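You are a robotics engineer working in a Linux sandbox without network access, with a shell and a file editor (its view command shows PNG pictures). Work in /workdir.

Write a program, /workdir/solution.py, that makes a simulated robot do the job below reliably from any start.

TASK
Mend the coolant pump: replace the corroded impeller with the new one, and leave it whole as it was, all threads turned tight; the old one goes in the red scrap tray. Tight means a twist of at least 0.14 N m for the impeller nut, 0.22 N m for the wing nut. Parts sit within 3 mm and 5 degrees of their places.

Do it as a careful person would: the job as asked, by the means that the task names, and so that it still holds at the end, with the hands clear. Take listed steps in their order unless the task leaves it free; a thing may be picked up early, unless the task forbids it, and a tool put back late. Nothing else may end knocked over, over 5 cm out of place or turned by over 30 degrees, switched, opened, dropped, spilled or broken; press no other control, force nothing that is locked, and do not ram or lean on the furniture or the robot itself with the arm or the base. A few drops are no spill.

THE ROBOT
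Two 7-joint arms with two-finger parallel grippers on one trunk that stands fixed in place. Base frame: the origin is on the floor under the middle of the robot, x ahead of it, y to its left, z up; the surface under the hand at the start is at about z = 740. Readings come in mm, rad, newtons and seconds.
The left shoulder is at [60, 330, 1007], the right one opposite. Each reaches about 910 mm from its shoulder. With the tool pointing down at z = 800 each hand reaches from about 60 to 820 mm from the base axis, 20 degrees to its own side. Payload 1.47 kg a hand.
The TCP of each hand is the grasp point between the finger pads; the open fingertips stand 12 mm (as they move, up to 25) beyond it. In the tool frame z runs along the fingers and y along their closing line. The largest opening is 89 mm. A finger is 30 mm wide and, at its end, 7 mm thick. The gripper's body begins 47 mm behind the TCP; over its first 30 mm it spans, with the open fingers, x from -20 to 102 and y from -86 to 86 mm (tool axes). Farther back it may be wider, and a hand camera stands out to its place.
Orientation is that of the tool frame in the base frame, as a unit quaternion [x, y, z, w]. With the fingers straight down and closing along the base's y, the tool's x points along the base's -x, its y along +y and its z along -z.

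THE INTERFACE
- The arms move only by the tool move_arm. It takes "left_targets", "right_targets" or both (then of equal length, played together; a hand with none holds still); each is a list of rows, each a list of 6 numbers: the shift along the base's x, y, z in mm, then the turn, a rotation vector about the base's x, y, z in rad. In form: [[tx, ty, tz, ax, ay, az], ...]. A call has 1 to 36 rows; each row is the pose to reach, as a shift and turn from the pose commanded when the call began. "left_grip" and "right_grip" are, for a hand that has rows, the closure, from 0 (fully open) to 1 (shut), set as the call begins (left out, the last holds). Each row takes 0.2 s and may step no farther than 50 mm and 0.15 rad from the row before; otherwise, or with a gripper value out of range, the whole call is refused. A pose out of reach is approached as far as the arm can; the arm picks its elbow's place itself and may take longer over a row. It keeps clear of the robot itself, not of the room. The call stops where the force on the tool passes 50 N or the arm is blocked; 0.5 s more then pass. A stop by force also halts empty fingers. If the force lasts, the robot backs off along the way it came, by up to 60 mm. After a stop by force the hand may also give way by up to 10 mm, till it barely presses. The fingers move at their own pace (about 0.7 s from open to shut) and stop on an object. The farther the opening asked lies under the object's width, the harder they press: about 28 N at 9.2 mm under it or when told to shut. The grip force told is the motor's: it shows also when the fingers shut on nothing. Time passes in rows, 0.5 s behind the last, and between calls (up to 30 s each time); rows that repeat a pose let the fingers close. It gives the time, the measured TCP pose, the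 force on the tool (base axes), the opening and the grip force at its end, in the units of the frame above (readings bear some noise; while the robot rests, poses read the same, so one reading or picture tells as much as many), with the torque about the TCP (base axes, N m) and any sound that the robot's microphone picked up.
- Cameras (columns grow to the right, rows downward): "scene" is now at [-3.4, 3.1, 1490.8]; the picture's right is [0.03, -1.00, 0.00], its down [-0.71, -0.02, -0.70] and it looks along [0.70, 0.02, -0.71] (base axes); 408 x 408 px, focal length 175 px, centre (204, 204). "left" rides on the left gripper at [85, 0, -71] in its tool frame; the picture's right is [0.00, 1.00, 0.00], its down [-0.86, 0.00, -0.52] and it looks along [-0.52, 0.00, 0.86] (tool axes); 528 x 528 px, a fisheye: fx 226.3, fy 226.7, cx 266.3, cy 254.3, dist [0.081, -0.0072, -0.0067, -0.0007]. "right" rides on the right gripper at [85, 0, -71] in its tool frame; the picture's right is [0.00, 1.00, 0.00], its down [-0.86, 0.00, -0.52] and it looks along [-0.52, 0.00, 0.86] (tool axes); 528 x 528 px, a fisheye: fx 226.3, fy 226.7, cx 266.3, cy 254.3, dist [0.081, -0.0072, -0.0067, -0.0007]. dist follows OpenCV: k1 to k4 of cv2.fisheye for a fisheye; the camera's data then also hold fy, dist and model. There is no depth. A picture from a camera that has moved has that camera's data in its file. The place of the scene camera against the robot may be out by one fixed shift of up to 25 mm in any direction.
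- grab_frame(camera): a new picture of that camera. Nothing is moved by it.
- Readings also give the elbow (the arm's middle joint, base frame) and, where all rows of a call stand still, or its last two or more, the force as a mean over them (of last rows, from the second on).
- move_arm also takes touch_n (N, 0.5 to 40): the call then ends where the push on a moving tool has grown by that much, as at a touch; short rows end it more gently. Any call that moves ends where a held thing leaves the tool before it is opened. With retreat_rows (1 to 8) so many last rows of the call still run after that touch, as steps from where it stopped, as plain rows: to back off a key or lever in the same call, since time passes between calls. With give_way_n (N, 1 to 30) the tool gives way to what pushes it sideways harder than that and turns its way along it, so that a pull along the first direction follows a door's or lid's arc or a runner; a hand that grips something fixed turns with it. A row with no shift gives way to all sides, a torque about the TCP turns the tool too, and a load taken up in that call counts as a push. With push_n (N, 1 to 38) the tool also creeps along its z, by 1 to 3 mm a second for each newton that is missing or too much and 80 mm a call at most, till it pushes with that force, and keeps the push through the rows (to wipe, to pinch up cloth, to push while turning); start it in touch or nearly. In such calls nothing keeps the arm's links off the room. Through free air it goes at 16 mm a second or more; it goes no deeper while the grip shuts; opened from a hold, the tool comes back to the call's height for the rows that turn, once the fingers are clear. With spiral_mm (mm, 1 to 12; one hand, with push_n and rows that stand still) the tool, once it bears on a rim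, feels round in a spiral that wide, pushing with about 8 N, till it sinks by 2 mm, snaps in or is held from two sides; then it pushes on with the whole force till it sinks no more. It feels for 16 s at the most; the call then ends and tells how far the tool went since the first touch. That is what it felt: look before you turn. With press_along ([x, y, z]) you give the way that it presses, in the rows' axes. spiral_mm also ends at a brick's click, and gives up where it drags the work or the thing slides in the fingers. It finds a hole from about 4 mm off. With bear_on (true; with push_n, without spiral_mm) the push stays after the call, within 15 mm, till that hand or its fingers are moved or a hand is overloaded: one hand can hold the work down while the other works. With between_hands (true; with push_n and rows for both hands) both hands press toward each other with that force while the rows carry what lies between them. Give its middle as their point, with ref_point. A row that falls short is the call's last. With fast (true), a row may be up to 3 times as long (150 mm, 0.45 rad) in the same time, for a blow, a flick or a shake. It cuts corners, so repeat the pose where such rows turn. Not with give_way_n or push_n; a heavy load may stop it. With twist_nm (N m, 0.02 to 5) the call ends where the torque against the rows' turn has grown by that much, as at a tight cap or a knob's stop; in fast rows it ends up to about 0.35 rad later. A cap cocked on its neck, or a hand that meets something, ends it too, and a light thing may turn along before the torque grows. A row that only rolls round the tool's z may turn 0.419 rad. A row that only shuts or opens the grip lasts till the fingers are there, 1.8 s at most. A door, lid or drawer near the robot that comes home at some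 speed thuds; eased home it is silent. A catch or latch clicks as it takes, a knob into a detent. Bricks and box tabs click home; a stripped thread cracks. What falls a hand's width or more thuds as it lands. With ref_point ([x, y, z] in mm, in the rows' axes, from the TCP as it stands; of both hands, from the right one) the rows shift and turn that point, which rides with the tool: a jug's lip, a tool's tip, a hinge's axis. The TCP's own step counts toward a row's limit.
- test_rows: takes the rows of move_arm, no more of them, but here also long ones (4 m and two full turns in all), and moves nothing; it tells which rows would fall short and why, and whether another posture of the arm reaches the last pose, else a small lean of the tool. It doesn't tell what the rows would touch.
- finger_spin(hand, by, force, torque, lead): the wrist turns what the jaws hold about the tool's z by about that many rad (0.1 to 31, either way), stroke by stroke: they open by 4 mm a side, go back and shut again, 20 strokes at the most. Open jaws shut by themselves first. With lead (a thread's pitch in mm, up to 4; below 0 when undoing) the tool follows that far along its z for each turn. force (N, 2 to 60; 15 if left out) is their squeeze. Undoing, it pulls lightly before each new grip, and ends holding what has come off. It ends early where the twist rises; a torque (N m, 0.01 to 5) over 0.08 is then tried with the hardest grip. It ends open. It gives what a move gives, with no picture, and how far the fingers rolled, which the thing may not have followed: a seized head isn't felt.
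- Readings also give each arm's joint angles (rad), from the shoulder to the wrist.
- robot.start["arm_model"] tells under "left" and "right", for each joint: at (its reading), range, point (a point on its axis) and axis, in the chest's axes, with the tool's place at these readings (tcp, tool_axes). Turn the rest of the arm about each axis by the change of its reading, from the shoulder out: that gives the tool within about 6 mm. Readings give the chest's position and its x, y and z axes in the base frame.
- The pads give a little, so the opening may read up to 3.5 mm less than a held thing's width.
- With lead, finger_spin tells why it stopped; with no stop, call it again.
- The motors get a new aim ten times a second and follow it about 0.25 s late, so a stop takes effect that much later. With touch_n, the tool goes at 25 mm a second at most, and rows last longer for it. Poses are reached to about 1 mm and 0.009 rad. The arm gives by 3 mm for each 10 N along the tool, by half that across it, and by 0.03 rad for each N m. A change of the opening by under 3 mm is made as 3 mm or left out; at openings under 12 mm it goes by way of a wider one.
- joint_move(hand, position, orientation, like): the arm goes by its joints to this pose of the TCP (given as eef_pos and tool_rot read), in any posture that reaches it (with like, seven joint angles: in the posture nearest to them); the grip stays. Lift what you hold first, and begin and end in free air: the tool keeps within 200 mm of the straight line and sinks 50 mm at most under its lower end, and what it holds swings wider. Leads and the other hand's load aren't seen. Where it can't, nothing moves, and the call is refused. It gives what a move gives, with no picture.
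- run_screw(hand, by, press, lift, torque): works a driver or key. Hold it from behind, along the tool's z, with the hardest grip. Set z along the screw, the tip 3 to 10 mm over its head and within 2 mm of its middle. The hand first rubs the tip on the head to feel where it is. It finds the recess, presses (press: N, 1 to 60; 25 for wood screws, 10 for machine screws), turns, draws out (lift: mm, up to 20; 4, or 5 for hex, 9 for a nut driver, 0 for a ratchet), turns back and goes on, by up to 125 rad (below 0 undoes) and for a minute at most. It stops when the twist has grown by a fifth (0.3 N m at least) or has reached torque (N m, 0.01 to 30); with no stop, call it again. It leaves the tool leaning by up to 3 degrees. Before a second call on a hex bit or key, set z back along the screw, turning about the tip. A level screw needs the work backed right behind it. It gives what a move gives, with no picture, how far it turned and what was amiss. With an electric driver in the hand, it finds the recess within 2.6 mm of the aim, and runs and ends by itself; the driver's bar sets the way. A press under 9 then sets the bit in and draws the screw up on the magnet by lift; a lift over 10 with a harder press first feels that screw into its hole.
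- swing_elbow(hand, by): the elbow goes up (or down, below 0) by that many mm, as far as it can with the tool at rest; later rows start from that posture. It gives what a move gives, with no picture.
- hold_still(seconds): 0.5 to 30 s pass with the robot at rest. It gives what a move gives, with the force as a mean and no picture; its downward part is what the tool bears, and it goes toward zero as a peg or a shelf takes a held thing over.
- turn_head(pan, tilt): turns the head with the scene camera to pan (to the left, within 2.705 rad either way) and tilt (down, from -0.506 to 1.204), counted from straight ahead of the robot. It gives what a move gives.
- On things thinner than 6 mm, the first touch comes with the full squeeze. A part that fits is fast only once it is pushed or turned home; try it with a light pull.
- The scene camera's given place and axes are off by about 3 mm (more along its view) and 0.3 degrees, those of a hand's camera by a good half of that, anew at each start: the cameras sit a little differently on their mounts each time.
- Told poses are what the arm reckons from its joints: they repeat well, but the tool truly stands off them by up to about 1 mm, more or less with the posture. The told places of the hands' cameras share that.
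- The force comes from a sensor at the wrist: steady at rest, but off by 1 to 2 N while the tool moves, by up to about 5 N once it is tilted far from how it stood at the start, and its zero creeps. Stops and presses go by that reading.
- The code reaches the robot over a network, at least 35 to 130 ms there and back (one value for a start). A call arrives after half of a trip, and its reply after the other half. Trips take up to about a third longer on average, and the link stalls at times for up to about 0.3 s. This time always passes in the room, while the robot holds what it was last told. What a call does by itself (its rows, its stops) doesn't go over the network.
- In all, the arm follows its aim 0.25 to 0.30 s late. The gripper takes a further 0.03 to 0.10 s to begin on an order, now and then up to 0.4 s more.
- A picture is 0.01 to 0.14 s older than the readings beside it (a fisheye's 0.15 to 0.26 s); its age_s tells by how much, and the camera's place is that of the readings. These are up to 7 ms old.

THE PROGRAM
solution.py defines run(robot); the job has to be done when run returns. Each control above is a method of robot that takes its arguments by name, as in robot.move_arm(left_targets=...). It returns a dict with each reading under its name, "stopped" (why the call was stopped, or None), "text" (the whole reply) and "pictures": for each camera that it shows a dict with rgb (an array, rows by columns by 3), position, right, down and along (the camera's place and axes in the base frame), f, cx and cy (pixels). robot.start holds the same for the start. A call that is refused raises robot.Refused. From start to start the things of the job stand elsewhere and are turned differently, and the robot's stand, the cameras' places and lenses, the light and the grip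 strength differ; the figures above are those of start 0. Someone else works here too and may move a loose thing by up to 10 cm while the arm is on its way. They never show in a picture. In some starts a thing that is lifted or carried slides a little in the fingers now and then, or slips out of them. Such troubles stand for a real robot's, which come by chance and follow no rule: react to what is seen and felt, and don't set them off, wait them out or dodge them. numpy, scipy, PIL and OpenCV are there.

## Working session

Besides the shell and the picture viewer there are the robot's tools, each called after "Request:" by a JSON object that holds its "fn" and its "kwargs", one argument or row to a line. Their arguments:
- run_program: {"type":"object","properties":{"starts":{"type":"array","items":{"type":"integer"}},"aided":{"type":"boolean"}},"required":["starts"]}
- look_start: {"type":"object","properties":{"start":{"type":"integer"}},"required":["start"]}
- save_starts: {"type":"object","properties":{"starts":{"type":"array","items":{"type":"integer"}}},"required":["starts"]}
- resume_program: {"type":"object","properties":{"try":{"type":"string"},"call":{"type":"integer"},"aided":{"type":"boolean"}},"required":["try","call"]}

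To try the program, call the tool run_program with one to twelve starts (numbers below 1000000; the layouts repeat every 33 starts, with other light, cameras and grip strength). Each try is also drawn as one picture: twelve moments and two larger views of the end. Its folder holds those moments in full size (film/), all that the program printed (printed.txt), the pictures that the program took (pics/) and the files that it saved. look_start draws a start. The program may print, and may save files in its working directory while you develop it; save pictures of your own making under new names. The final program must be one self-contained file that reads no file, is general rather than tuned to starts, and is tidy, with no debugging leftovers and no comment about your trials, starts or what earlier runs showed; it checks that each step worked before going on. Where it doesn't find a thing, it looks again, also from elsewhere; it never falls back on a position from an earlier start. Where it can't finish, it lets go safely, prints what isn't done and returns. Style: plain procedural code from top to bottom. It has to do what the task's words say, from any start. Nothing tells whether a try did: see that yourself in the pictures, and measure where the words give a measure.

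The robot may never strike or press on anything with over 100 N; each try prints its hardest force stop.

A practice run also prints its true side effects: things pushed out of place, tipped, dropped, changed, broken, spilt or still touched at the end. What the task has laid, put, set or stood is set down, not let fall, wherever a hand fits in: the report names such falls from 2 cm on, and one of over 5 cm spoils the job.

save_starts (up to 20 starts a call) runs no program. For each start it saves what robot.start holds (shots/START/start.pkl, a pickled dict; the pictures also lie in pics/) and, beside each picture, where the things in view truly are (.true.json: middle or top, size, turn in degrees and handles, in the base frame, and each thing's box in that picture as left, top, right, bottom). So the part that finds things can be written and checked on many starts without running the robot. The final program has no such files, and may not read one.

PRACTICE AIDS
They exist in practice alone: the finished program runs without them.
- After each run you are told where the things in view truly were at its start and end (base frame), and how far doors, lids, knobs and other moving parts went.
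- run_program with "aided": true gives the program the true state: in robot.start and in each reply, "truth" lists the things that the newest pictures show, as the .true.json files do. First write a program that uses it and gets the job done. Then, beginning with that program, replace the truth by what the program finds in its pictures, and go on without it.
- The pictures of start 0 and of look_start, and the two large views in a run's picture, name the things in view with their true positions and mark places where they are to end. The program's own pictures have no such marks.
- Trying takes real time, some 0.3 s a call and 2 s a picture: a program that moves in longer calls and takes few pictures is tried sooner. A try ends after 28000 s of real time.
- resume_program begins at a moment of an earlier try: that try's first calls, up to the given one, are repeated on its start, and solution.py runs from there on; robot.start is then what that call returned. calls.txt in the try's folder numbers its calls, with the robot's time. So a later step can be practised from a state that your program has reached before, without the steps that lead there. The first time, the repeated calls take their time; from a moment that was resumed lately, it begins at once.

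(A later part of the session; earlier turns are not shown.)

View /workdir/tmp/a.png

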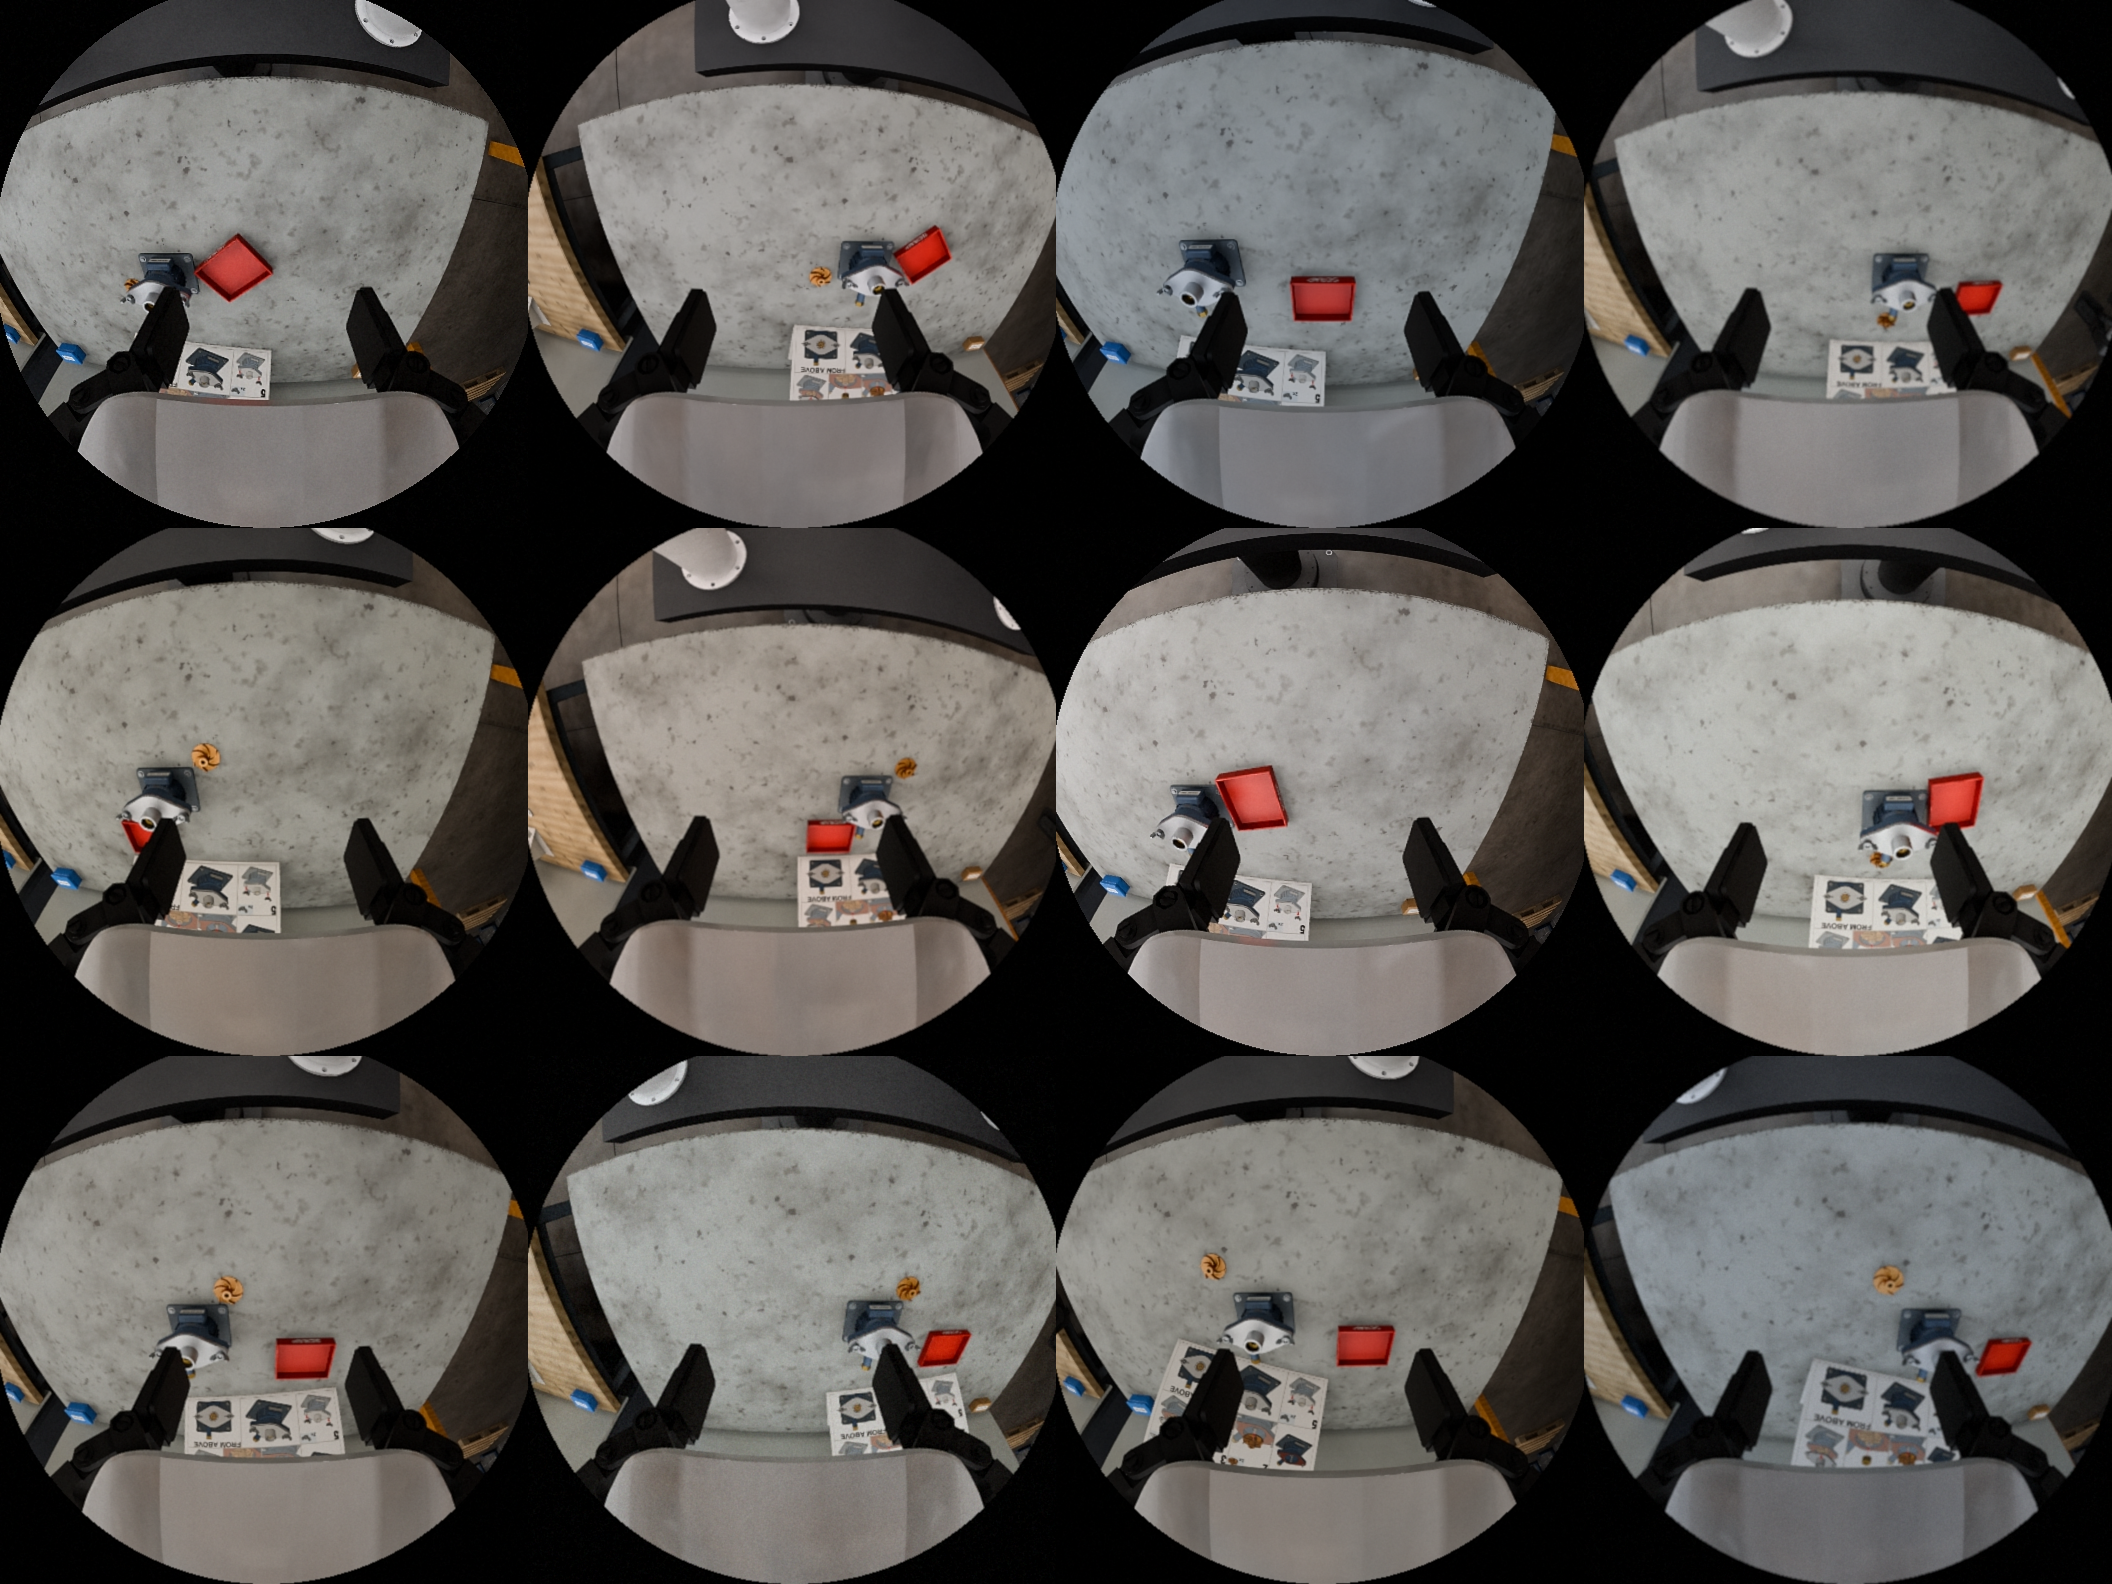

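```bash
mkdir -p /workdir/dev; cd /workdir; cat > dev/base.py <<'EOF'
import numpy as np, cv2, pickle, time
from scipy.spatial.transform import Rotation as Rot

DOWN = Rot.from_quat([0, 1, 0, 0])
S = {}

def init(robot):
    S['robot'] = robot
    S['last'] = robot.start
    S['n'] = 0
    for h in ('left', 'right'):
        S[h] = [np.array(robot.start[h + '_eef_pos'], float), Rot.from_quat(robot.start[h + '_tool_rot'])]

def ori(yaw=0.0, pitch=0.0, roll=0.0):
    return Rot.from_euler('z', yaw) * Rot.from_euler('y', -pitch) * Rot.from_euler('x', roll) * DOWN

def show(r, h, tag=''):
    R = Rot.from_quat(r[h + '_tool_rot']) * DOWN.inv()
    print(tag, 't', r['clock'], 'pos', r[h + '_eef_pos'], 'rv', np.round(R.as_rotvec(), 3), 'F', r[h + '_ft_force'], 'M', r[h + '_moment'], 'gap', r[h + '_finger_gap'], r[h + '_finger_force'], 'j7', r[h+'_joint angles'][6], 'stop', r['stopped'])
    extra = [l for l in r['text'].split('\n') if not l.startswith(('clock', 'left_', 'right_', 'chest', 'head'))]
    if extra: print('    ', extra)

def sync(r, h):
    S[h] = [np.array(r[h + '_eef_pos'], float), Rot.from_quat(r[h + '_tool_rot'])]

def go(h, p=None, R=None, grip=None, step=40.0, astep=0.14, tail=0, **kw):
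    p0, R0 = S[h]
    p = p0 if p is None else np.array(p, float)
    R = R0 if R is None else R
    d = p - p0
    rv = (R * R0.inv()).as_rotvec()
    n = max(1, int(np.ceil(np.linalg.norm(d) / step)), int(np.ceil(np.linalg.norm(rv) / astep)))
    n = min(n, 36 - tail)
    rows = [list(d * k / n) + list(rv * k / n) for k in range(1, n + 1)]
    rows += [rows[-1]] * tail
    a = {h + '_targets': [[float(x) for x in r] for r in rows]}
    if grip is not None: a[h + '_grip'] = grip
    r = S['robot'].move_arm(**a, **kw)
    S['last'] = r
    S[h] = [p, R]
    if r['stopped']: sync(r, h)
    show(r, h, 'go')
    return r

def snap(cam, name):
    r = S['robot'].grab_frame(camera=cam)
    pic = r['pictures'][cam]
    pickle.dump({k: v for k, v in r.items()}, open(f'{name}.pkl', 'wb'))
    cv2.imwrite(f'{name}.png', pic['rgb'][..., ::-1])
    return pic

def truth(name, r=None):
    r = r or S['robot'].start
    T = r['truth']
    if isinstance(T, dict): T = T['things']
    return [t for t in T if t['name'] == name]
EOF
cat > dev/e1.py <<'EOF'
def run(robot):
    init(robot)
    print(robot.start['truth'])
    c = np.array(truth('pump cover')[0]['centre'])
    h = 'right'
    r = go('left', [350, 330, 1050], ori())
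    print(r['text'], r['pictures'].keys())
    go(h, [680, 0, 1000], ori(0, 0.9)); snap(h, 'sheet1')
    go(h, [740, 0, 960], ori(0, 0.9)); snap(h, 'sheet2')
    go(h, [740, 130, 960], ori(0, 0.9)); snap(h, 'sheet3')
    go(h, [c[0], c[1], 960], ori(0, 0)); snap(h, 'p1')
    go(h, [c[0], c[1], 900], ori(0, 0)); snap(h, 'p2')
    go(h, [c[0]+60, c[1], 900], ori(0, 0)); snap(h, 'p3')
    go(h, [c[0]-30, c[1]-60, 880], ori(0, 0)); snap(h, 'p4')
    go(h, [c[0]-120, c[1]-30, 840], ori(0, 0.7)); snap(h, 'p5')
    snap('scene', 'sc')
EOF
cat dev/base.py dev/e1.py > solution.py
```

```text
(no output)
```

Request:
{"fn": "run_program", "kwargs": {
  "starts": [1],
  "aided": true
}}

```text
start 1: the program ran to its end; ended at 16 s after 18 calls; force stops 0; side effects: none; picture: runs/004_start1/film.png
truly, at the start (base frame, mm): new impeller middle [680.0, -156.0, 753.0], turned -177.0 degrees; pump cover middle [585.0, 50.0, 837.0], turned -90.0 degrees; impeller nut middle [585.0, 50.0, 837.0], turned -90.0 degrees; wing nut middle [585.0, 110.0, 836.0], turned -90.0 degrees; wing nut middle [585.0, -10.0, 836.0], turned -90.0 degrees; red scrap tray top [583.0, 196.0, 744.0], turned 159.0 degrees; scrap tray middle [583.0, 196.0, 752.0], turned 159.0 degrees
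truly, at the end (base frame, mm): new impeller middle [680.0, -156.0, 753.0], turned -177.0 degrees; pump cover middle [585.0, 50.0, 837.0], turned -90.0 degrees; impeller nut middle [585.0, 50.0, 837.0], turned -90.0 degrees; wing nut middle [585.0, 110.0, 836.0], turned -90.0 degrees; wing nut middle [585.0, -10.0, 836.0], turned -90.0 degrees; red scrap tray top [583.0, 196.0, 744.0], turned 159.0 degrees; scrap tray middle [583.0, 196.0, 752.0], turned 159.0 degrees; leaflet middle [849.0, 144.0, 873.0], turned -97.0 degrees
6, -6.283]"]
clock: 1.8
left_eef_pos: [350.0, 329.9, 1049.8]
left_tool_rot: [-0.001, 1.0, -0.001, 0.0]
left_ft_force: [0.3, 0.0, 0.5]
left_moment: [0.0, 0.04, 0.0]
left_finger_gap: 88.8
left_finger_force: 0.1
left_joint angles: [0.531, -0.716, -0.375, 2.367, -0.243, 1.457, -2.871]
left_elbow: [-65.0, 425.1, 1260.1]
right_eef_pos: [357.8, -159.5, 1138.2]
right_tool_rot: [0.0, 1.0, 0.0, 0.0]
right_ft_force: [-0.1, 0.1, 0.6]
right_moment: [-0.02, -0.01, 0.01]
right_finger_gap: 88.8
right_finger_force: 0.0
right_joint angles: [1.129, -0.483, -0.431, 1.955, -0.195, 1.63, -2.41]
right_elbow: [40.1, -424.0, 1289.1]
left joints allow a turn about the tool's z of: [1.396, -6.283]
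chest position: [-0.2, -0.1, 1007.0]
chest axes: [[1.0, 0.0001, 0.0], [-0.0001, 1.0, 0.0001], [0.0, -0.0001, 1.0]]
head pan, tilt: [0.058, 0.881] dict_keys([])
go t 4.4 pos [679.5, 0.2, 1000.4] rv [-0.002 -0.902  0.   ] F [-0.5, 0.1, 0.2] M [-0.01, -0.02, 0.0] gap 88.8 0.1 j7 -1.883 stop None
     ["right joints allow a turn about the tool's z of: [6.283, -1.222]"]
go t 5.7 pos [739.4, 1.0, 959.6] rv [-0.002 -0.902  0.   ] F [-0.5, 0.3, 0.5] M [-0.01, 0.01, -0.02] gap 88.8 0.1 j7 -1.97 stop None
     ["right joints allow a turn about the tool's z of: [6.283, -1.222]"]
go t 7.2 pos [739.6, 129.1, 959.7] rv [-0.002 -0.898 -0.002] F [0.0, -0.2, 0.3] M [0.01, 0.04, 0.02] gap 88.8 0.1 j7 -2.002 stop None
     ["right joints allow a turn about the tool's z of: [5.76, -1.222]"]
go t 9.4 pos [584.8, 49.6, 960.3] rv [ 0.    -0.006  0.002] F [0.0, 0.1, 0.1] M [-0.02, 0.01, 0.0] gap 88.8 0.0 j7 -2.512 stop None
     ["right joints allow a turn about the tool's z of: [5.934, -0.524]"]
go t 10.6 pos [584.6, 50.3, 900.0] rv [-0.002 -0.004  0.   ] F [-0.1, 0.1, 0.8] M [-0.01, -0.02, 0.0] gap 88.8 0.0 j7 -2.505 stop None
     ["right joints allow a turn about the tool's z of: [5.934, -0.698]"]
go t 11.8 pos [644.9, 50.2, 901.4] rv [ 0.    -0.004  0.002] F [-0.1, 0.8, 0.9] M [-0.1, -0.03, 0.01] gap 88.8 0.1 j7 -2.569 stop None
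     ["right joints allow a turn about the tool's z of: [5.76, -0.524]"]
go t 13.4 pos [554.1, -10.3, 880.7] rv [ 0.    -0.002  0.002] F [0.1, 0.0, 0.4] M [0.01, 0.02, 0.01] gap 88.8 0.1 j7 -2.567 stop None
     ["right joints allow a turn about the tool's z of: [6.109, -0.524]"]
go t 15.2 pos [465.2, 19.5, 839.9] rv [ 0.    -0.704 -0.002] F [0.3, -0.5, 0.3] M [0.05, 0.08, 0.05] gap 88.8 0.1 j7 -1.168 stop None
     ["right joints allow a turn about the tool's z of: [6.109, -1.92]"]
```

```bash
cd /workdir; ls runs/004_start1 runs/004_start1/*/ ; head -c 2500 runs/004_start1/printed.txt; cat runs/004_start1/calls.txt | cut -c1-200; python3 -c "
import cv2, numpy as np
d='runs/004_start1/'
a=[cv2.imread(d+f'sheet{i}.png') for i in (1,2,3)]
a=[cv2.resize(cv2.rotate(x,cv2.ROTATE_180),None,fx=2,fy=2,interpolation=cv2.INTER_CUBIC) for x in a]
cv2.imwrite('tmp/a.png',np.hstack(a[1:]))
a=[cv2.imread(d+f'p{i}.png') for i in (2,3,4,5)]
a=[cv2.resize(x,None,fx=2,fy=2,interpolation=cv2.INTER_CUBIC) for x in a]
cv2.imwrite('tmp/b.png',np.vstack([np.hstack(a[:2]),np.hstack(a[2:])]))
"
```

```text
runs/004_start1:
calls.txt
film
film.png
p1.pkl
p1.png
p2.pkl
p2.png
p3.pkl
p3.png
p4.pkl
p4.png
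p5.pkl
p5.png
pics
printed.txt
sc.pkl
sc.png
sheet1.pkl
sheet1.png
sheet2.pkl
sheet2.png
sheet3.pkl
sheet3.png
solution.py

runs/004_start1/film/:
00_0s.png
01_0s.png
02_6s.png
03_6s.png
04_6s.png
05_11s.png
06_11s.png
07_15s.png
08_15s.png
09_15s.png
10_16s.png
11_16s.png

runs/004_start1/pics/:
000_left.json
000_left.png
000_right.json
000_right.png
000_scene.json
000_scene.png
003_right.json
003_right.png
006_right.json
006_right.png
008_right.json
008_right.png
010_right.json
010_right.png
012_right.json
012_right.png
015_right.json
015_right.png
017_right.json
017_right.png
019_right.json
019_right.png
020_scene.json
020_scene.png
[{'name': 'new impeller', 'centre': [680.0, -156.0, 753.0], 'size': [57.0, 57.0, 25.0], 'yaw': -177.0, 'tilt': 0, 'foot_top_z': [740.0, 765.0]}, {'name': 'pump cover', 'centre': [585.0, 50.0, 837.0], 'size': [146.0, 82.0, 36.0], 'yaw': -90.0, 'tilt': 0, 'foot_top_z': [819.0, 855.0]}, {'name': 'impeller nut', 'centre': [585.0, 50.0, 837.0], 'size': [20.0, 20.0, 14.0], 'yaw': -90.0, 'tilt': 0, 'foot_top_z': [830.0, 844.0]}, {'name': 'wing nut', 'centre': [585.0, 110.0, 836.0], 'size': [36.0, 16.0, 20.0], 'yaw': -90.0, 'tilt': 0, 'foot_top_z': [826.0, 846.0]}, {'name': 'wing nut', 'centre': [585.0, -10.0, 836.0], 'size': [36.0, 16.0, 20.0], 'yaw': -90.0, 'tilt': 0, 'foot_top_z': [826.0, 846.0]}, {'name': 'red scrap tray', 'top': [583.0, 196.0, 744.0], 'size': [120.0, 100.0], 'yaw': 159.0}, {'name': 'scrap tray', 'centre': [583.0, 196.0, 752.0], 'size': [130.0, 110.0, 25.0], 'yaw': 159.0, 'tilt': 0, 'foot_top_z': [740.0, 765.0]}]
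go t 1.8 pos [350.0, 329.9, 1049.8] rv [-0.002  0.     0.002] F [0.3, 0.0, 0.5] M [0.0, 0.04, 0.0] gap 88.8 0.1 j7 -2.871 stop None
     ["left joints allow a turn about the tool's z of: [1.396, -6.283]"]
clock: 1.8
left_eef_pos: [350.0, 329.9, 1049.8]
left_tool_rot: [-0.001, 1.0, -0.001, 0.0]
left_ft_force: [0.3, 0.0, 0.5]
left_moment: [0.0, 0.04, 0.0]
left_finger_gap: 88.8
left_finger_force: 0.1
left_joint angles: [0.531, -0.716, -0.375, 2.367, -0.243, 1.457, -2.871]
left_elbow: [-65.0, 425.1, 1260.1]
right_eef_pos: [357.8, -159.5, 1138.2]
right_tool_rot: [0.0, 1.0, 0.0, 0.0]
right_ft_force: [-0.1, 0.1, 0.6]
right_moment: [-0.02, -0.01, 0.01]
right_finger_gap: 88.8
right_finger_force: 0.0
right_joint angles: [1.129, -0.483, -0.431, 1.955, -0.195, 1.63, -2.41]
right_elbow: [40.1, -424.0, 1289.1]
left joints allow a turn about the tool's z of: [1.396, -6.283]
chest position: [-0.2, -0.1, 1007.0]
chest axes: [[1.0, 0.0001, 0.0], [-0.0001, 1.0, 0.0001], [0.0, -0.0001, 1.0]]
head pan, tilt: [0.058, 0.881] dict_keys([])
go t 4.4 pos [679.5, 0.2, 1000.4] rv [-0.002 -0.902  0.   ] F [-0.5, 0.1, 0.2] M [-0.01, -0.02, 0.0] gap 88.8 0.1 j7 -1.883 stop None
     ["right joints allow a turn about the tool's z of: [6.283, -1.222]"]
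go t 5.7 pos [739.4, 1.0, 959.6] rv [-0.002 -0.902  0.   ] F [-0.5, 0.3, 0.5] M [-0.01, 0.01, -0.02] gap 88.8 0.1 j7 -1.97 stop None
     ["right joints allow a turn about the tool's z of: [6.283, -1.222]"]
go t 7.2 pos [739.6, 129.1, 959.7] rv [-0.002 -0.898 -0.002] F [0.0, -0.2, 0.3] M [0.01, 0.04, 0.02] gap 88.8 0.11 1.8 s move_arm
2 4.4 s move_arm
3 4.6 s grab_frame
4 5.7 s move_arm
5 5.8 s grab_frame
6 7.2 s move_arm
7 7.4 s grab_frame
8 9.4 s move_arm
9 9.5 s grab_frame
10 10.6 s move_arm
11 10.7 s grab_frame
12 11.8 s move_arm
13 11.9 s grab_frame
14 13.4 s move_arm
15 13.5 s grab_frame
16 15.2 s move_arm
17 15.3 s grab_frame
18 15.5 s grab_frame
```

View /workdir/tmp/a.png

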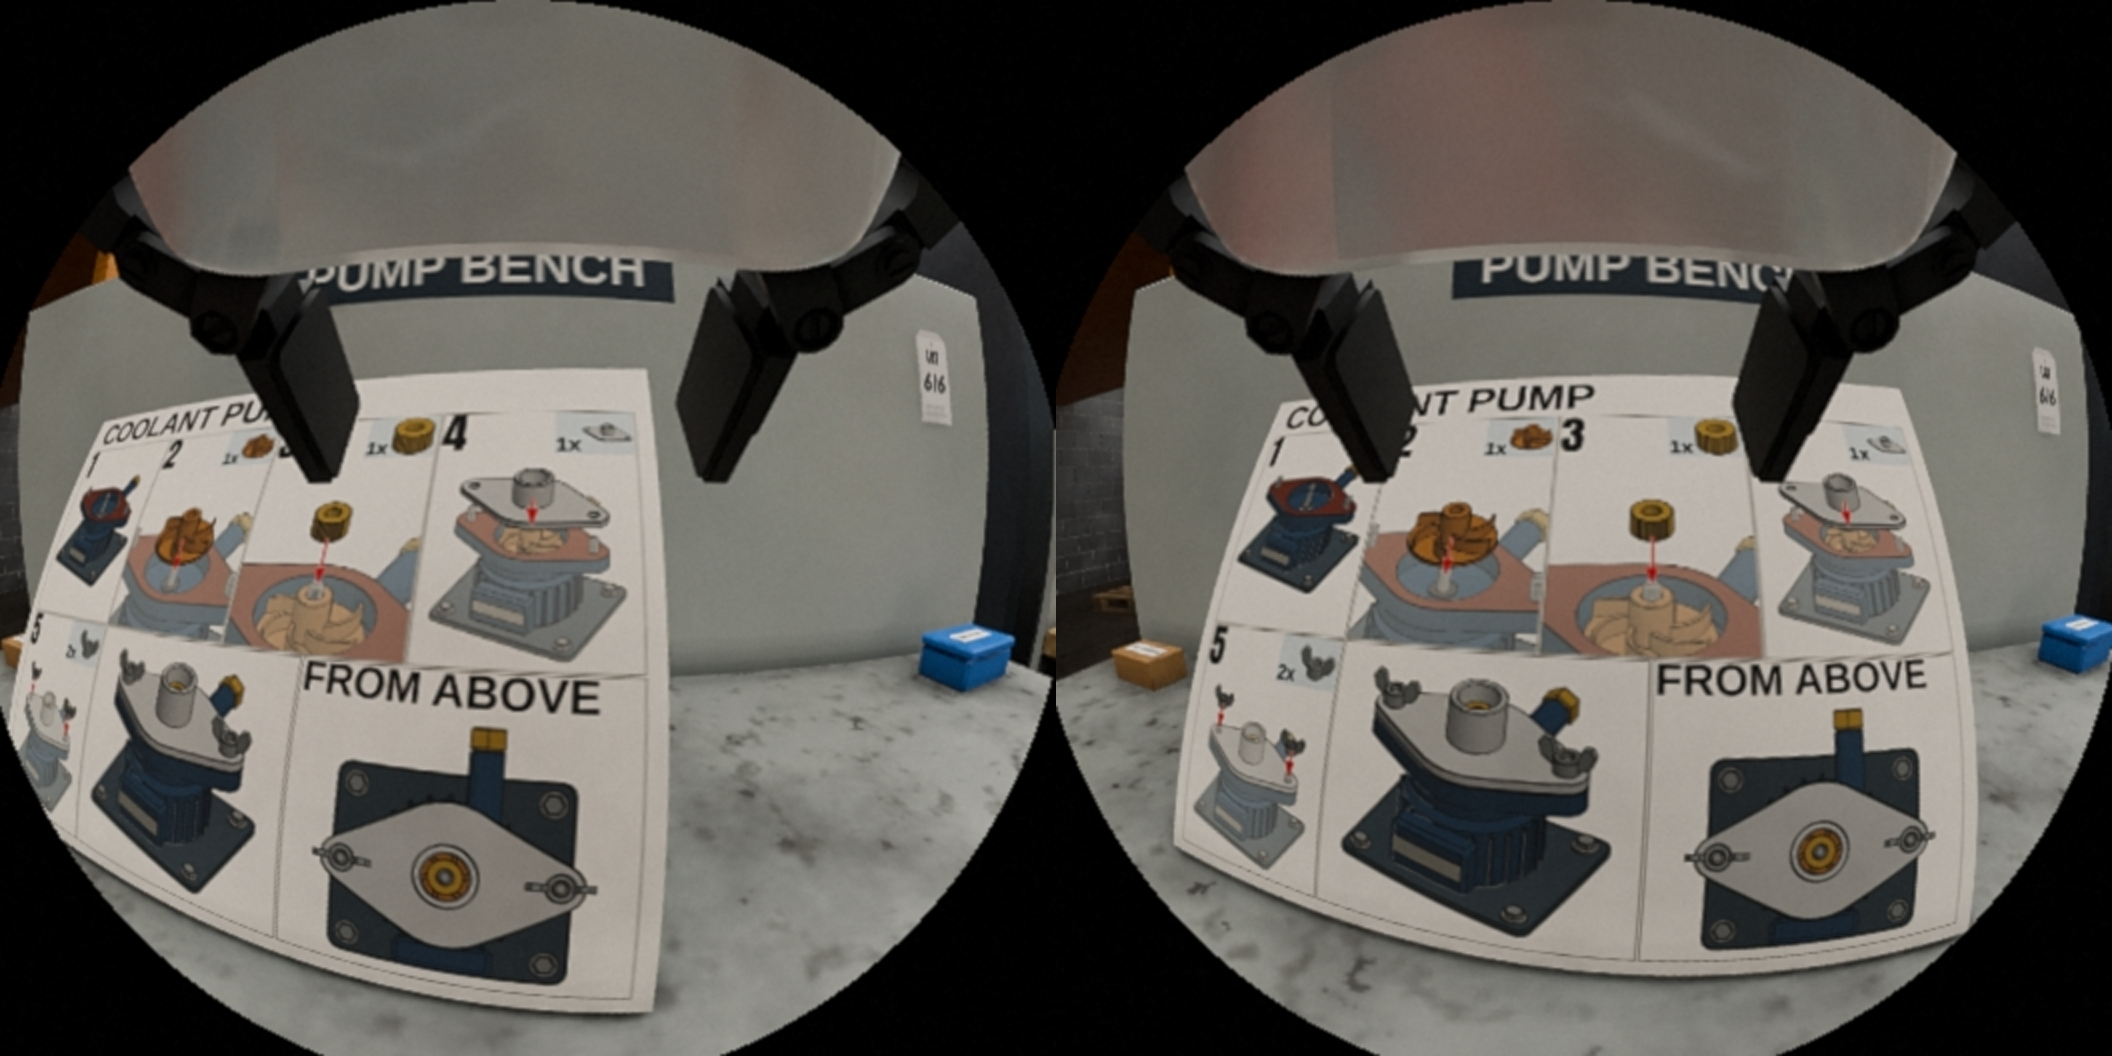

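View /workdir/tmp/b.png

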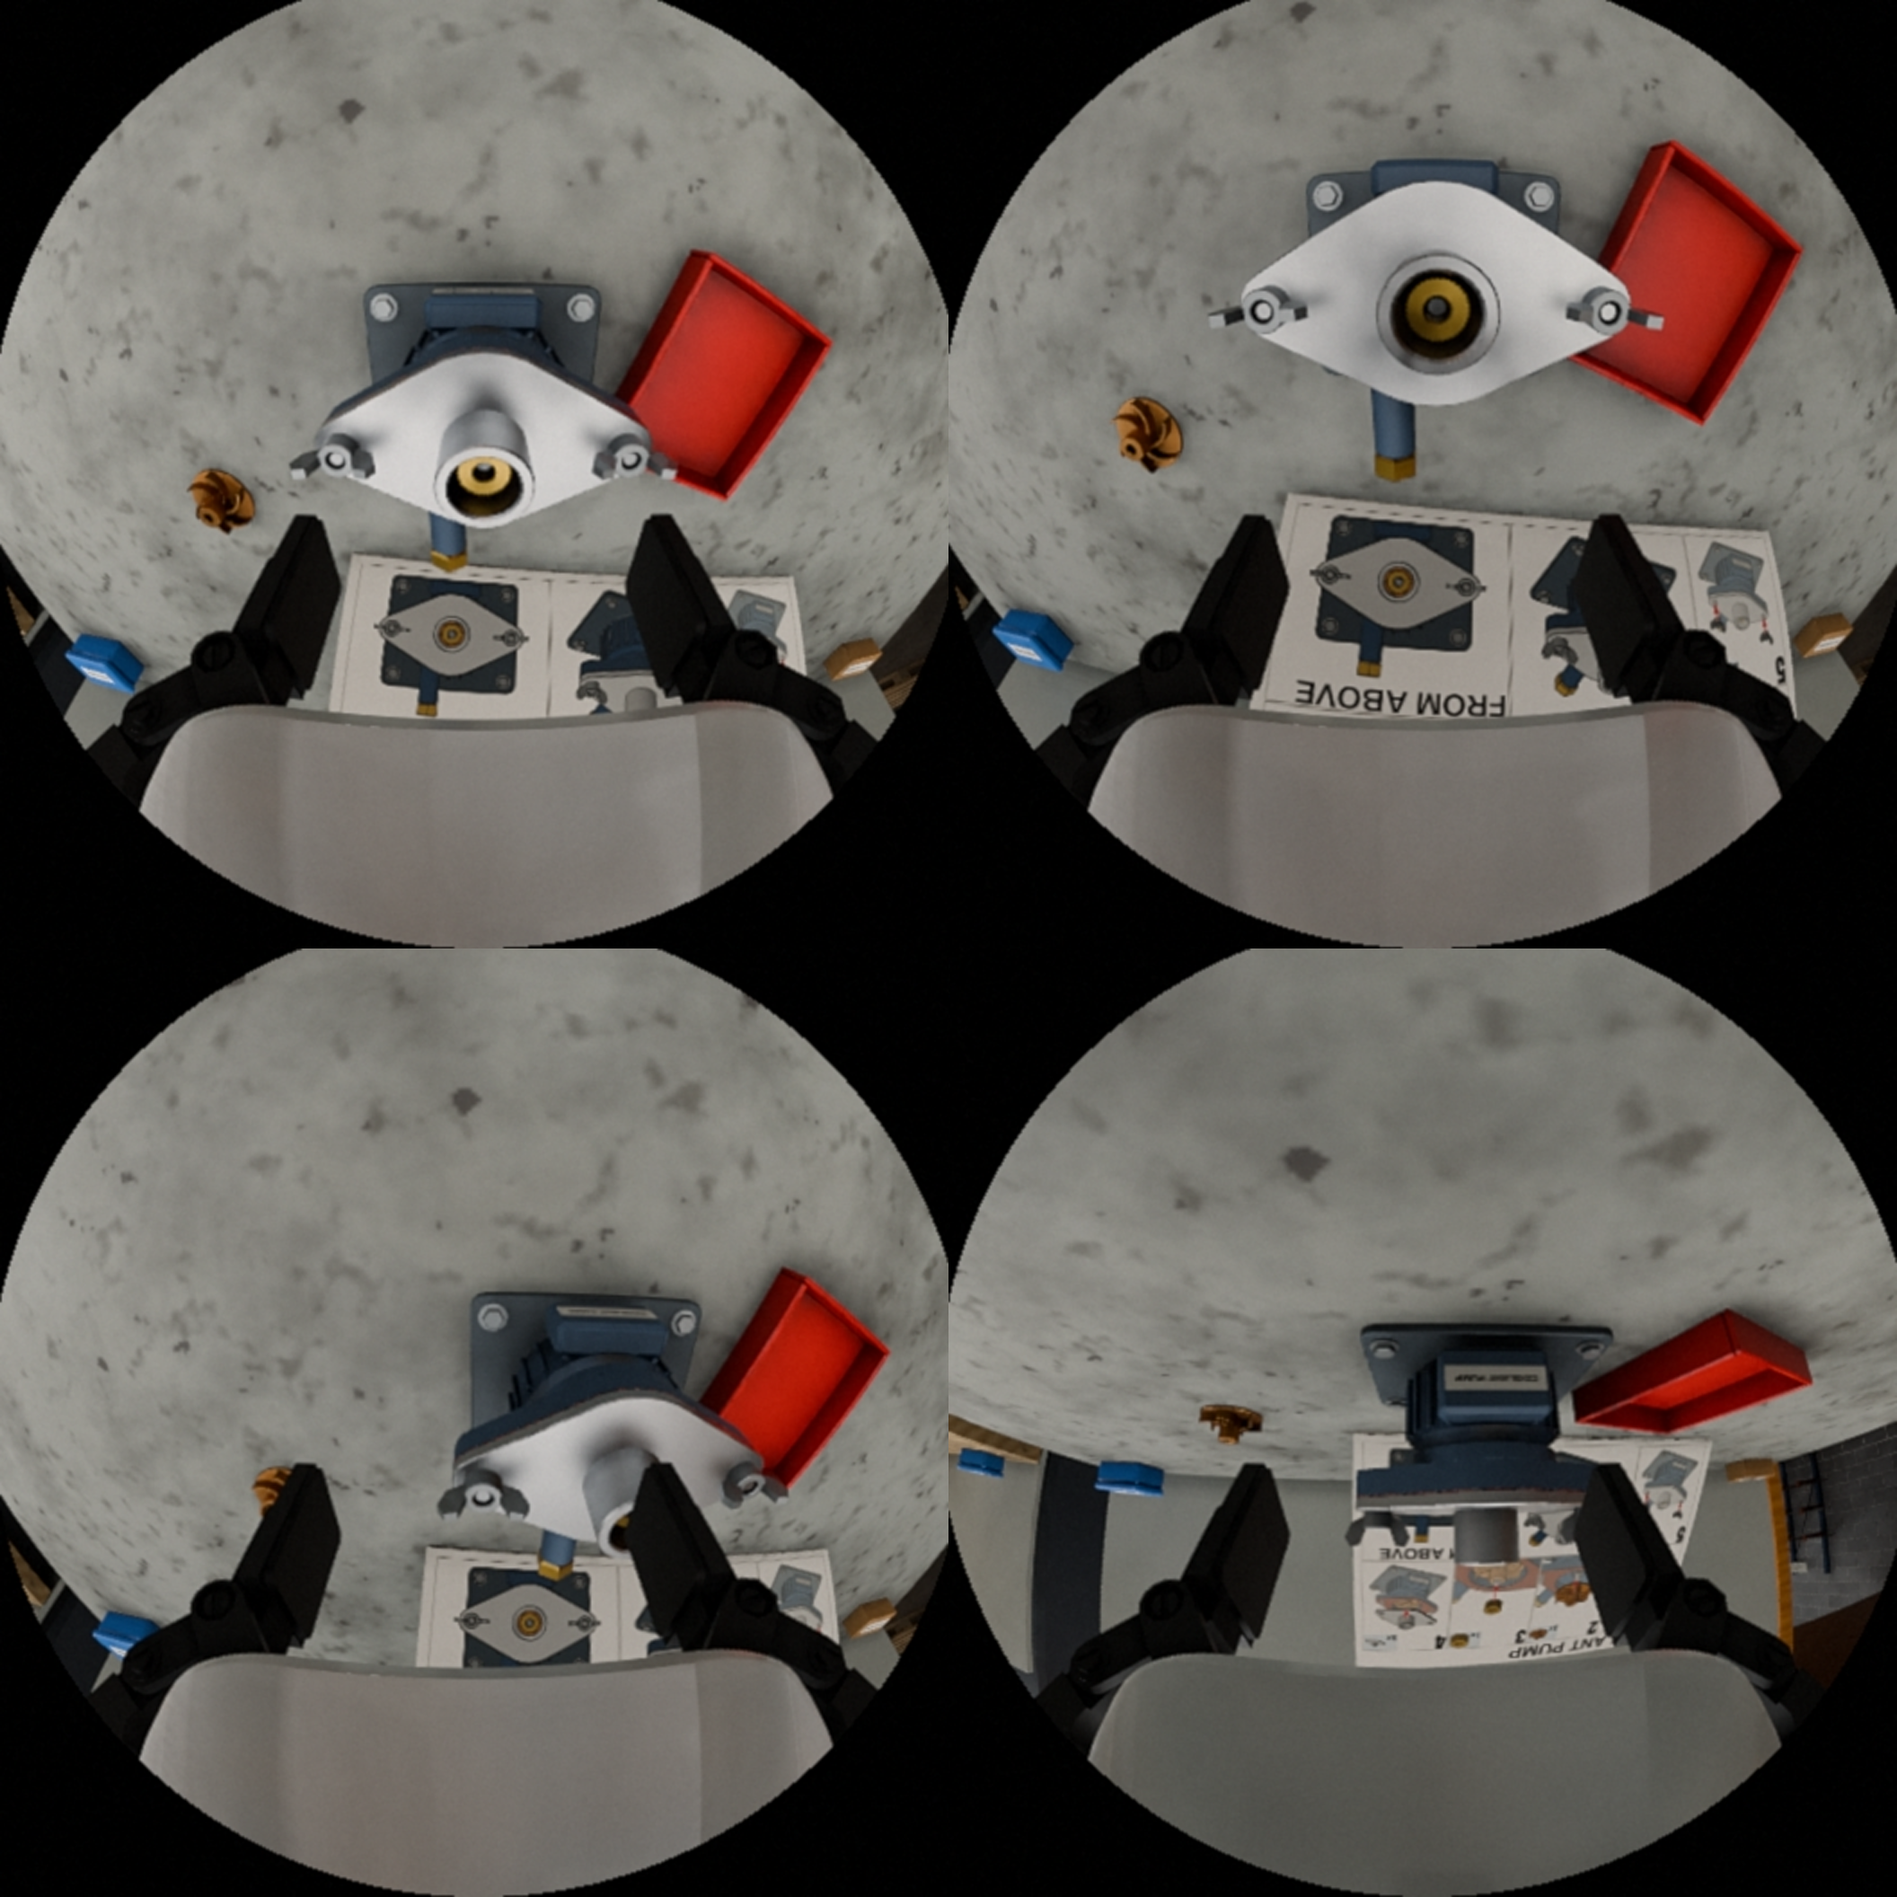

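```bash
cd /workdir; cat > dev/e2.py <<'EOF'
def pt(r, *names):
    for t in r.get('truth', []):
        if t['name'] in names: print('   T', t['name'], t.get('centre'), t.get('yaw'), t.get('tilt'), t.get('foot_top_z'), t.get('size'))
def run(robot):
    init(robot)
    c = np.array(truth('pump cover')[0]['centre'])
    h = 'right'
    r = go('left', [350, 330, 1050], ori())
    go(h, [430, -150, 790], ori())
    for g in [0, 0.25, 0.5, 0.6, 0.7, 0.8, 0.9, 1.0]:
        go(h, [430, -150, 775], grip=g, tail=3)
        r = go(h, [430, -150, 740], step=2, touch_n=2)
        r = robot.hold_still(seconds=0.5); show(r, h, 'GRIP %.2f' % g)
        go(h, [430, -150, 775])
        snap(h, 'fing%03d' % (g*100))
    go(h, [430, -150, 900], grip=0)
    w = c + [0, -60, 0]
    go(h, [w[0]-40, w[1], 900], ori(0, 0))
    go(h, [w[0]-25, w[1]-10, 835], ori(0, 0.9)); snap(h, 'w1')
    go(h, [w[0]-40, w[1], 900], ori(0, 0.9))
    go(h, [w[0]+40, w[1], 880], ori(0, 0)); snap(h, 'w2')
    go(h, [w[0]+85, w[1], 880], ori(0, 0)); snap(h, 'w3')
    go(h, [w[0], w[1], 880], ori(0, 0), grip=0.42, tail=3)
    go(h, [w[0], w[1], 853], ori(0, 0)); snap(h, 'w4')
    r = go(h, grip=1.0, tail=5); snap(h, 'w5')
    r = robot.finger_spin(hand=h, by=-3.14, lead=-1.0, force=30); show(r, h, 'spin'); pt(r, 'wing nut')
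    print(r['text'])
    r = robot.grab_frame(camera=h); pt(r, 'wing nut')
    snap(h, 'w6')
EOF
cat dev/base.py dev/e2.py > solution.py
```

```text
(no output)
```

Request:
{"fn": "run_program", "kwargs": {
  "starts": [2],
  "aided": true
}}

```text
start 2: the program ran to its end; ended at 89 s after 59 calls; force stops 0; side effects: none; picture: runs/005_start2/film.png
truly, at the start (base frame, mm): new impeller middle [632.0, -209.0, 753.0], turned -175.0 degrees; pump cover middle [585.0, -100.0, 837.0], turned -90.0 degrees; wing nut middle [585.0, -40.0, 836.0], turned -90.0 degrees; wing nut middle [585.0, -160.0, 836.0], turned -90.0 degrees; red scrap tray top [565.0, 54.0, 744.0], turned -50.0 degrees; scrap tray middle [565.0, 54.0, 752.0], turned -50.0 degrees
truly, at the end (base frame, mm): new impeller middle [632.0, -209.0, 753.0], turned -175.0 degrees; pump cover middle [585.0, -100.0, 837.0], turned -90.0 degrees; impeller nut middle [585.0, -100.0, 837.0], turned -90.0 degrees; wing nut middle [585.0, -40.0, 836.0], turned -90.0 degrees; wing nut middle [585.0, -160.0, 837.0], turned 89.0 degrees; red scrap tray top [565.0, 54.0, 744.0], turned -50.0 degrees; scrap tray middle [565.0, 54.0, 752.0], turned -50.0 degrees; leaflet middle [932.0, -79.0, 873.0], turned -97.0 degrees
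 j7 -0.855 stop None
     ["right joints allow a turn about the tool's z of: [3.84, -2.094]"]
go t 62.5 pos [625.1, -159.0, 879.6] rv [-0.002  0.002  0.004] F [-0.6, 0.6, 0.2] M [-0.07, -0.1, 0.01] gap 88.9 0.2 j7 -2.475 stop None
     ["right joints allow a turn about the tool's z of: [5.76, -0.698]"]
go t 63.8 pos [670.9, -159.8, 880.7] rv [-0.002 -0.002  0.002] F [-0.8, 0.7, 0.1] M [-0.11, -0.12, 0.01] gap 88.9 0.0 j7 -2.519 stop None
     ["right joints allow a turn about the tool's z of: [5.585, -0.698]"]
go t 65.8 pos [584.8, -160.5, 879.3] rv [-0.004 -0.002  0.002] F [-0.4, 0.4, 0.2] M [-0.06, -0.06, 0.0] gap 51.5 0.0 j7 -2.447 stop None
     ["right joints allow a turn about the tool's z of: [5.76, -0.873]"]
go t 66.6 pos [584.7, -159.7, 852.6] rv [-0.004 -0.002  0.004] F [-0.6, 0.4, -0.6] M [-0.05, -0.08, 0.02] gap 51.5 0.1 j7 -2.417 stop None
     ["right joints allow a turn about the tool's z of: [5.585, -0.873]"]
go t 69.1 pos [584.8, -159.5, 853.1] rv [-0.004  0.     0.004] F [-3.3, -0.4, 0.6] M [0.0, -0.05, -0.01] gap 35.6 27.6 j7 -2.419 stop None
     ["right joints allow a turn about the tool's z of: [5.585, -0.873]"]
spin t 88.4 pos [585.1, -159.6, 853.0] rv [-0.006 -0.002 -0.006] F [-0.6, 0.3, 0.2] M [-0.04, -0.08, 0.0] gap 52.5 0.0 j7 -2.253 stop None
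     ['fingers rolled: -3.142', 'strokes: 2']
   T wing nut [585.0, -40.0, 836.0] -90.0 0 [826.0, 846.0] [36.0, 16.0, 20.0]
   T wing nut [585.0, -160.0, 837.0] 89.0 0 [827.0, 847.0] [36.0, 16.0, 20.0]
clock: 88.4
left_eef_pos: [349.9, 329.7, 1050.2]
left_tool_rot: [-0.001, 1.0, 0.0, 0.0]
left_ft_force: [0.2, 0.0, -0.3]
left_mean force: [0.06, -0.2, -0.19]
left_moment: [0.0, 0.06, -0.01]
left_finger_gap: 88.9
left_finger_force: 0.1
left_joint angles: [0.571, -0.726, -0.4, 2.365, -0.264, 1.468, -2.848]
left_elbow: [-62.0, 433.0, 1258.1]
right_eef_pos: [585.1, -159.6, 853.0]
right_tool_rot: [0.003, 1.0, -0.003, 0.001]
right_ft_force: [-0.6, 0.3, 0.2]
right_mean force: [-0.68, 0.39, 0.11]
right_moment: [-0.04, -0.08, 0.0]
right_finger_gap: 52.5
right_finger_force: 0.0
right_joint angles: [2.471, -0.878, -1.876, 1.794, -0.916, 1.197, -2.253]
right_elbow: [276.0, -437.0, 1182.0]
chest position: [0.0, -0.0, 1007.0]
chest axes: [[1.0, 0.0, 0.0], [0.0, 1.0, 0.0], [0.0, 0.0, 1.0]]
head pan, tilt: [-0.044, 0.771]
fingers rolled: -3.142
strokes: 2
   T wing nut [585.0, -40.0, 836.0] -90.0 0 [826.0, 846.0] [36.0, 16.0, 20.0]
   T wing nut [585.0, -160.0, 837.0] 89.0 0 [827.0, 847.0] [36.0, 16.0, 20.0]
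```

```bash
cd /workdir; grep GRIP runs/005_start2/printed.txt; grep -v "joints allow" runs/005_start2/printed.txt | sed -n 3,8p;  python3 -c "
import cv2, numpy as np
d='runs/005_start2/'
a=[cv2.imread(d+f'w{i}.png')[90:400,110:420] for i in (1,2,3,4,5,6)]
a=[cv2.resize(x,None,fx=2,fy=2,interpolation=cv2.INTER_CUBIC) for x in a]
cv2.imwrite('tmp/b.png',np.vstack([np.hstack(a[:3]),np.hstack(a[3:])]))
"
```

```text
GRIP 0.00 t 10.5 pos [429.8, -149.6, 752.1] rv [0. 0. 0.] F [-0.5, 0.5, 0.1] M [-0.07, -0.06, 0.0] gap 88.9 0.1 j7 -2.135 stop None
GRIP 0.25 t 17.1 pos [430.1, -150.6, 759.5] rv [0. 0. 0.] F [0.1, 0.4, 0.5] M [-0.05, -0.01, 0.0] gap 66.8 0.3 j7 -2.149 stop None
GRIP 0.50 t 23.4 pos [429.3, -149.3, 763.8] rv [0. 0. 0.] F [-0.5, 0.3, 0.1] M [-0.03, -0.08, 0.0] gap 43.9 0.1 j7 -2.149 stop None
GRIP 0.60 t 29.3 pos [431.1, -150.3, 764.7] rv [0. 0. 0.] F [-0.1, 0.8, 0.2] M [-0.1, -0.03, 0.0] gap 35.9 0.1 j7 -2.149 stop None
GRIP 0.70 t 35.2 pos [429.4, -150.1, 765.0] rv [0. 0. 0.] F [-0.6, 0.4, -0.1] M [-0.05, -0.1, 0.0] gap 26.8 0.1 j7 -2.143 stop None
GRIP 0.80 t 41.2 pos [429.6, -149.6, 765.4] rv [0. 0. 0.] F [-0.6, 0.3, 0.6] M [-0.02, -0.09, 0.0] gap 17.9 0.3 j7 -2.138 stop None
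GRIP 0.90 t 47.2 pos [430.3, -150.7, 765.0] rv [0. 0. 0.] F [-0.1, 0.2, 0.0] M [-0.04, 0.0, 0.01] gap 8.1 0.0 j7 -2.135 stop None
GRIP 1.00 t 53.2 pos [429.8, -149.8, 764.4] rv [0. 0. 0.] F [-0.8, 0.5, 0.7] M [-0.05, -0.11, 0.0] gap 0.0 23.0 j7 -2.126 stop None
go t 6.0 pos [430.0, -150.0, 774.9] rv [0.    0.    0.002] F [-0.6, 0.3, 0.2] M [-0.05, -0.08, 0.0] gap 88.9 0.0 j7 -2.208 stop None
go t 9.4 pos [429.8, -149.6, 752.1] rv [0. 0. 0.] F [-0.7, 0.1, 0.7] M [-0.06, -0.09, -0.01] gap 88.9 0.0 j7 -2.135 stop stopped in row 14 (right hand): the force on the tool changed by as much as was asked; the commanded pose now lies on the row's line, as far along as the tool got
GRIP 0.00 t 10.5 pos [429.8, -149.6, 752.1] rv [0. 0. 0.] F [-0.5, 0.5, 0.1] M [-0.07, -0.06, 0.0] gap 88.9 0.1 j7 -2.135 stop None
go t 11.4 pos [429.9, -150.8, 774.7] rv [0. 0. 0.] F [-0.7, 0.6, -0.3] M [-0.11, -0.11, 0.0] gap 88.9 0.0 j7 -2.196 stop None
go t 13.2 pos [430.2, -150.4, 774.8] rv [0. 0. 0.] F [-0.5, 0.4, -0.1] M [-0.05, -0.07, 0.0] gap 66.8 0.0 j7 -2.196 stop None
go t 15.9 pos [430.2, -150.7, 759.6] rv [0.    0.    0.002] F [-0.1, 0.1, 0.8] M [-0.05, -0.04, 0.0] gap 66.8 0.1 j7 -2.149 stop stopped in row 10 (right hand): the force on the tool changed by as much as was asked; the commanded pose now lies on the row's line, as far along as the tool got
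```

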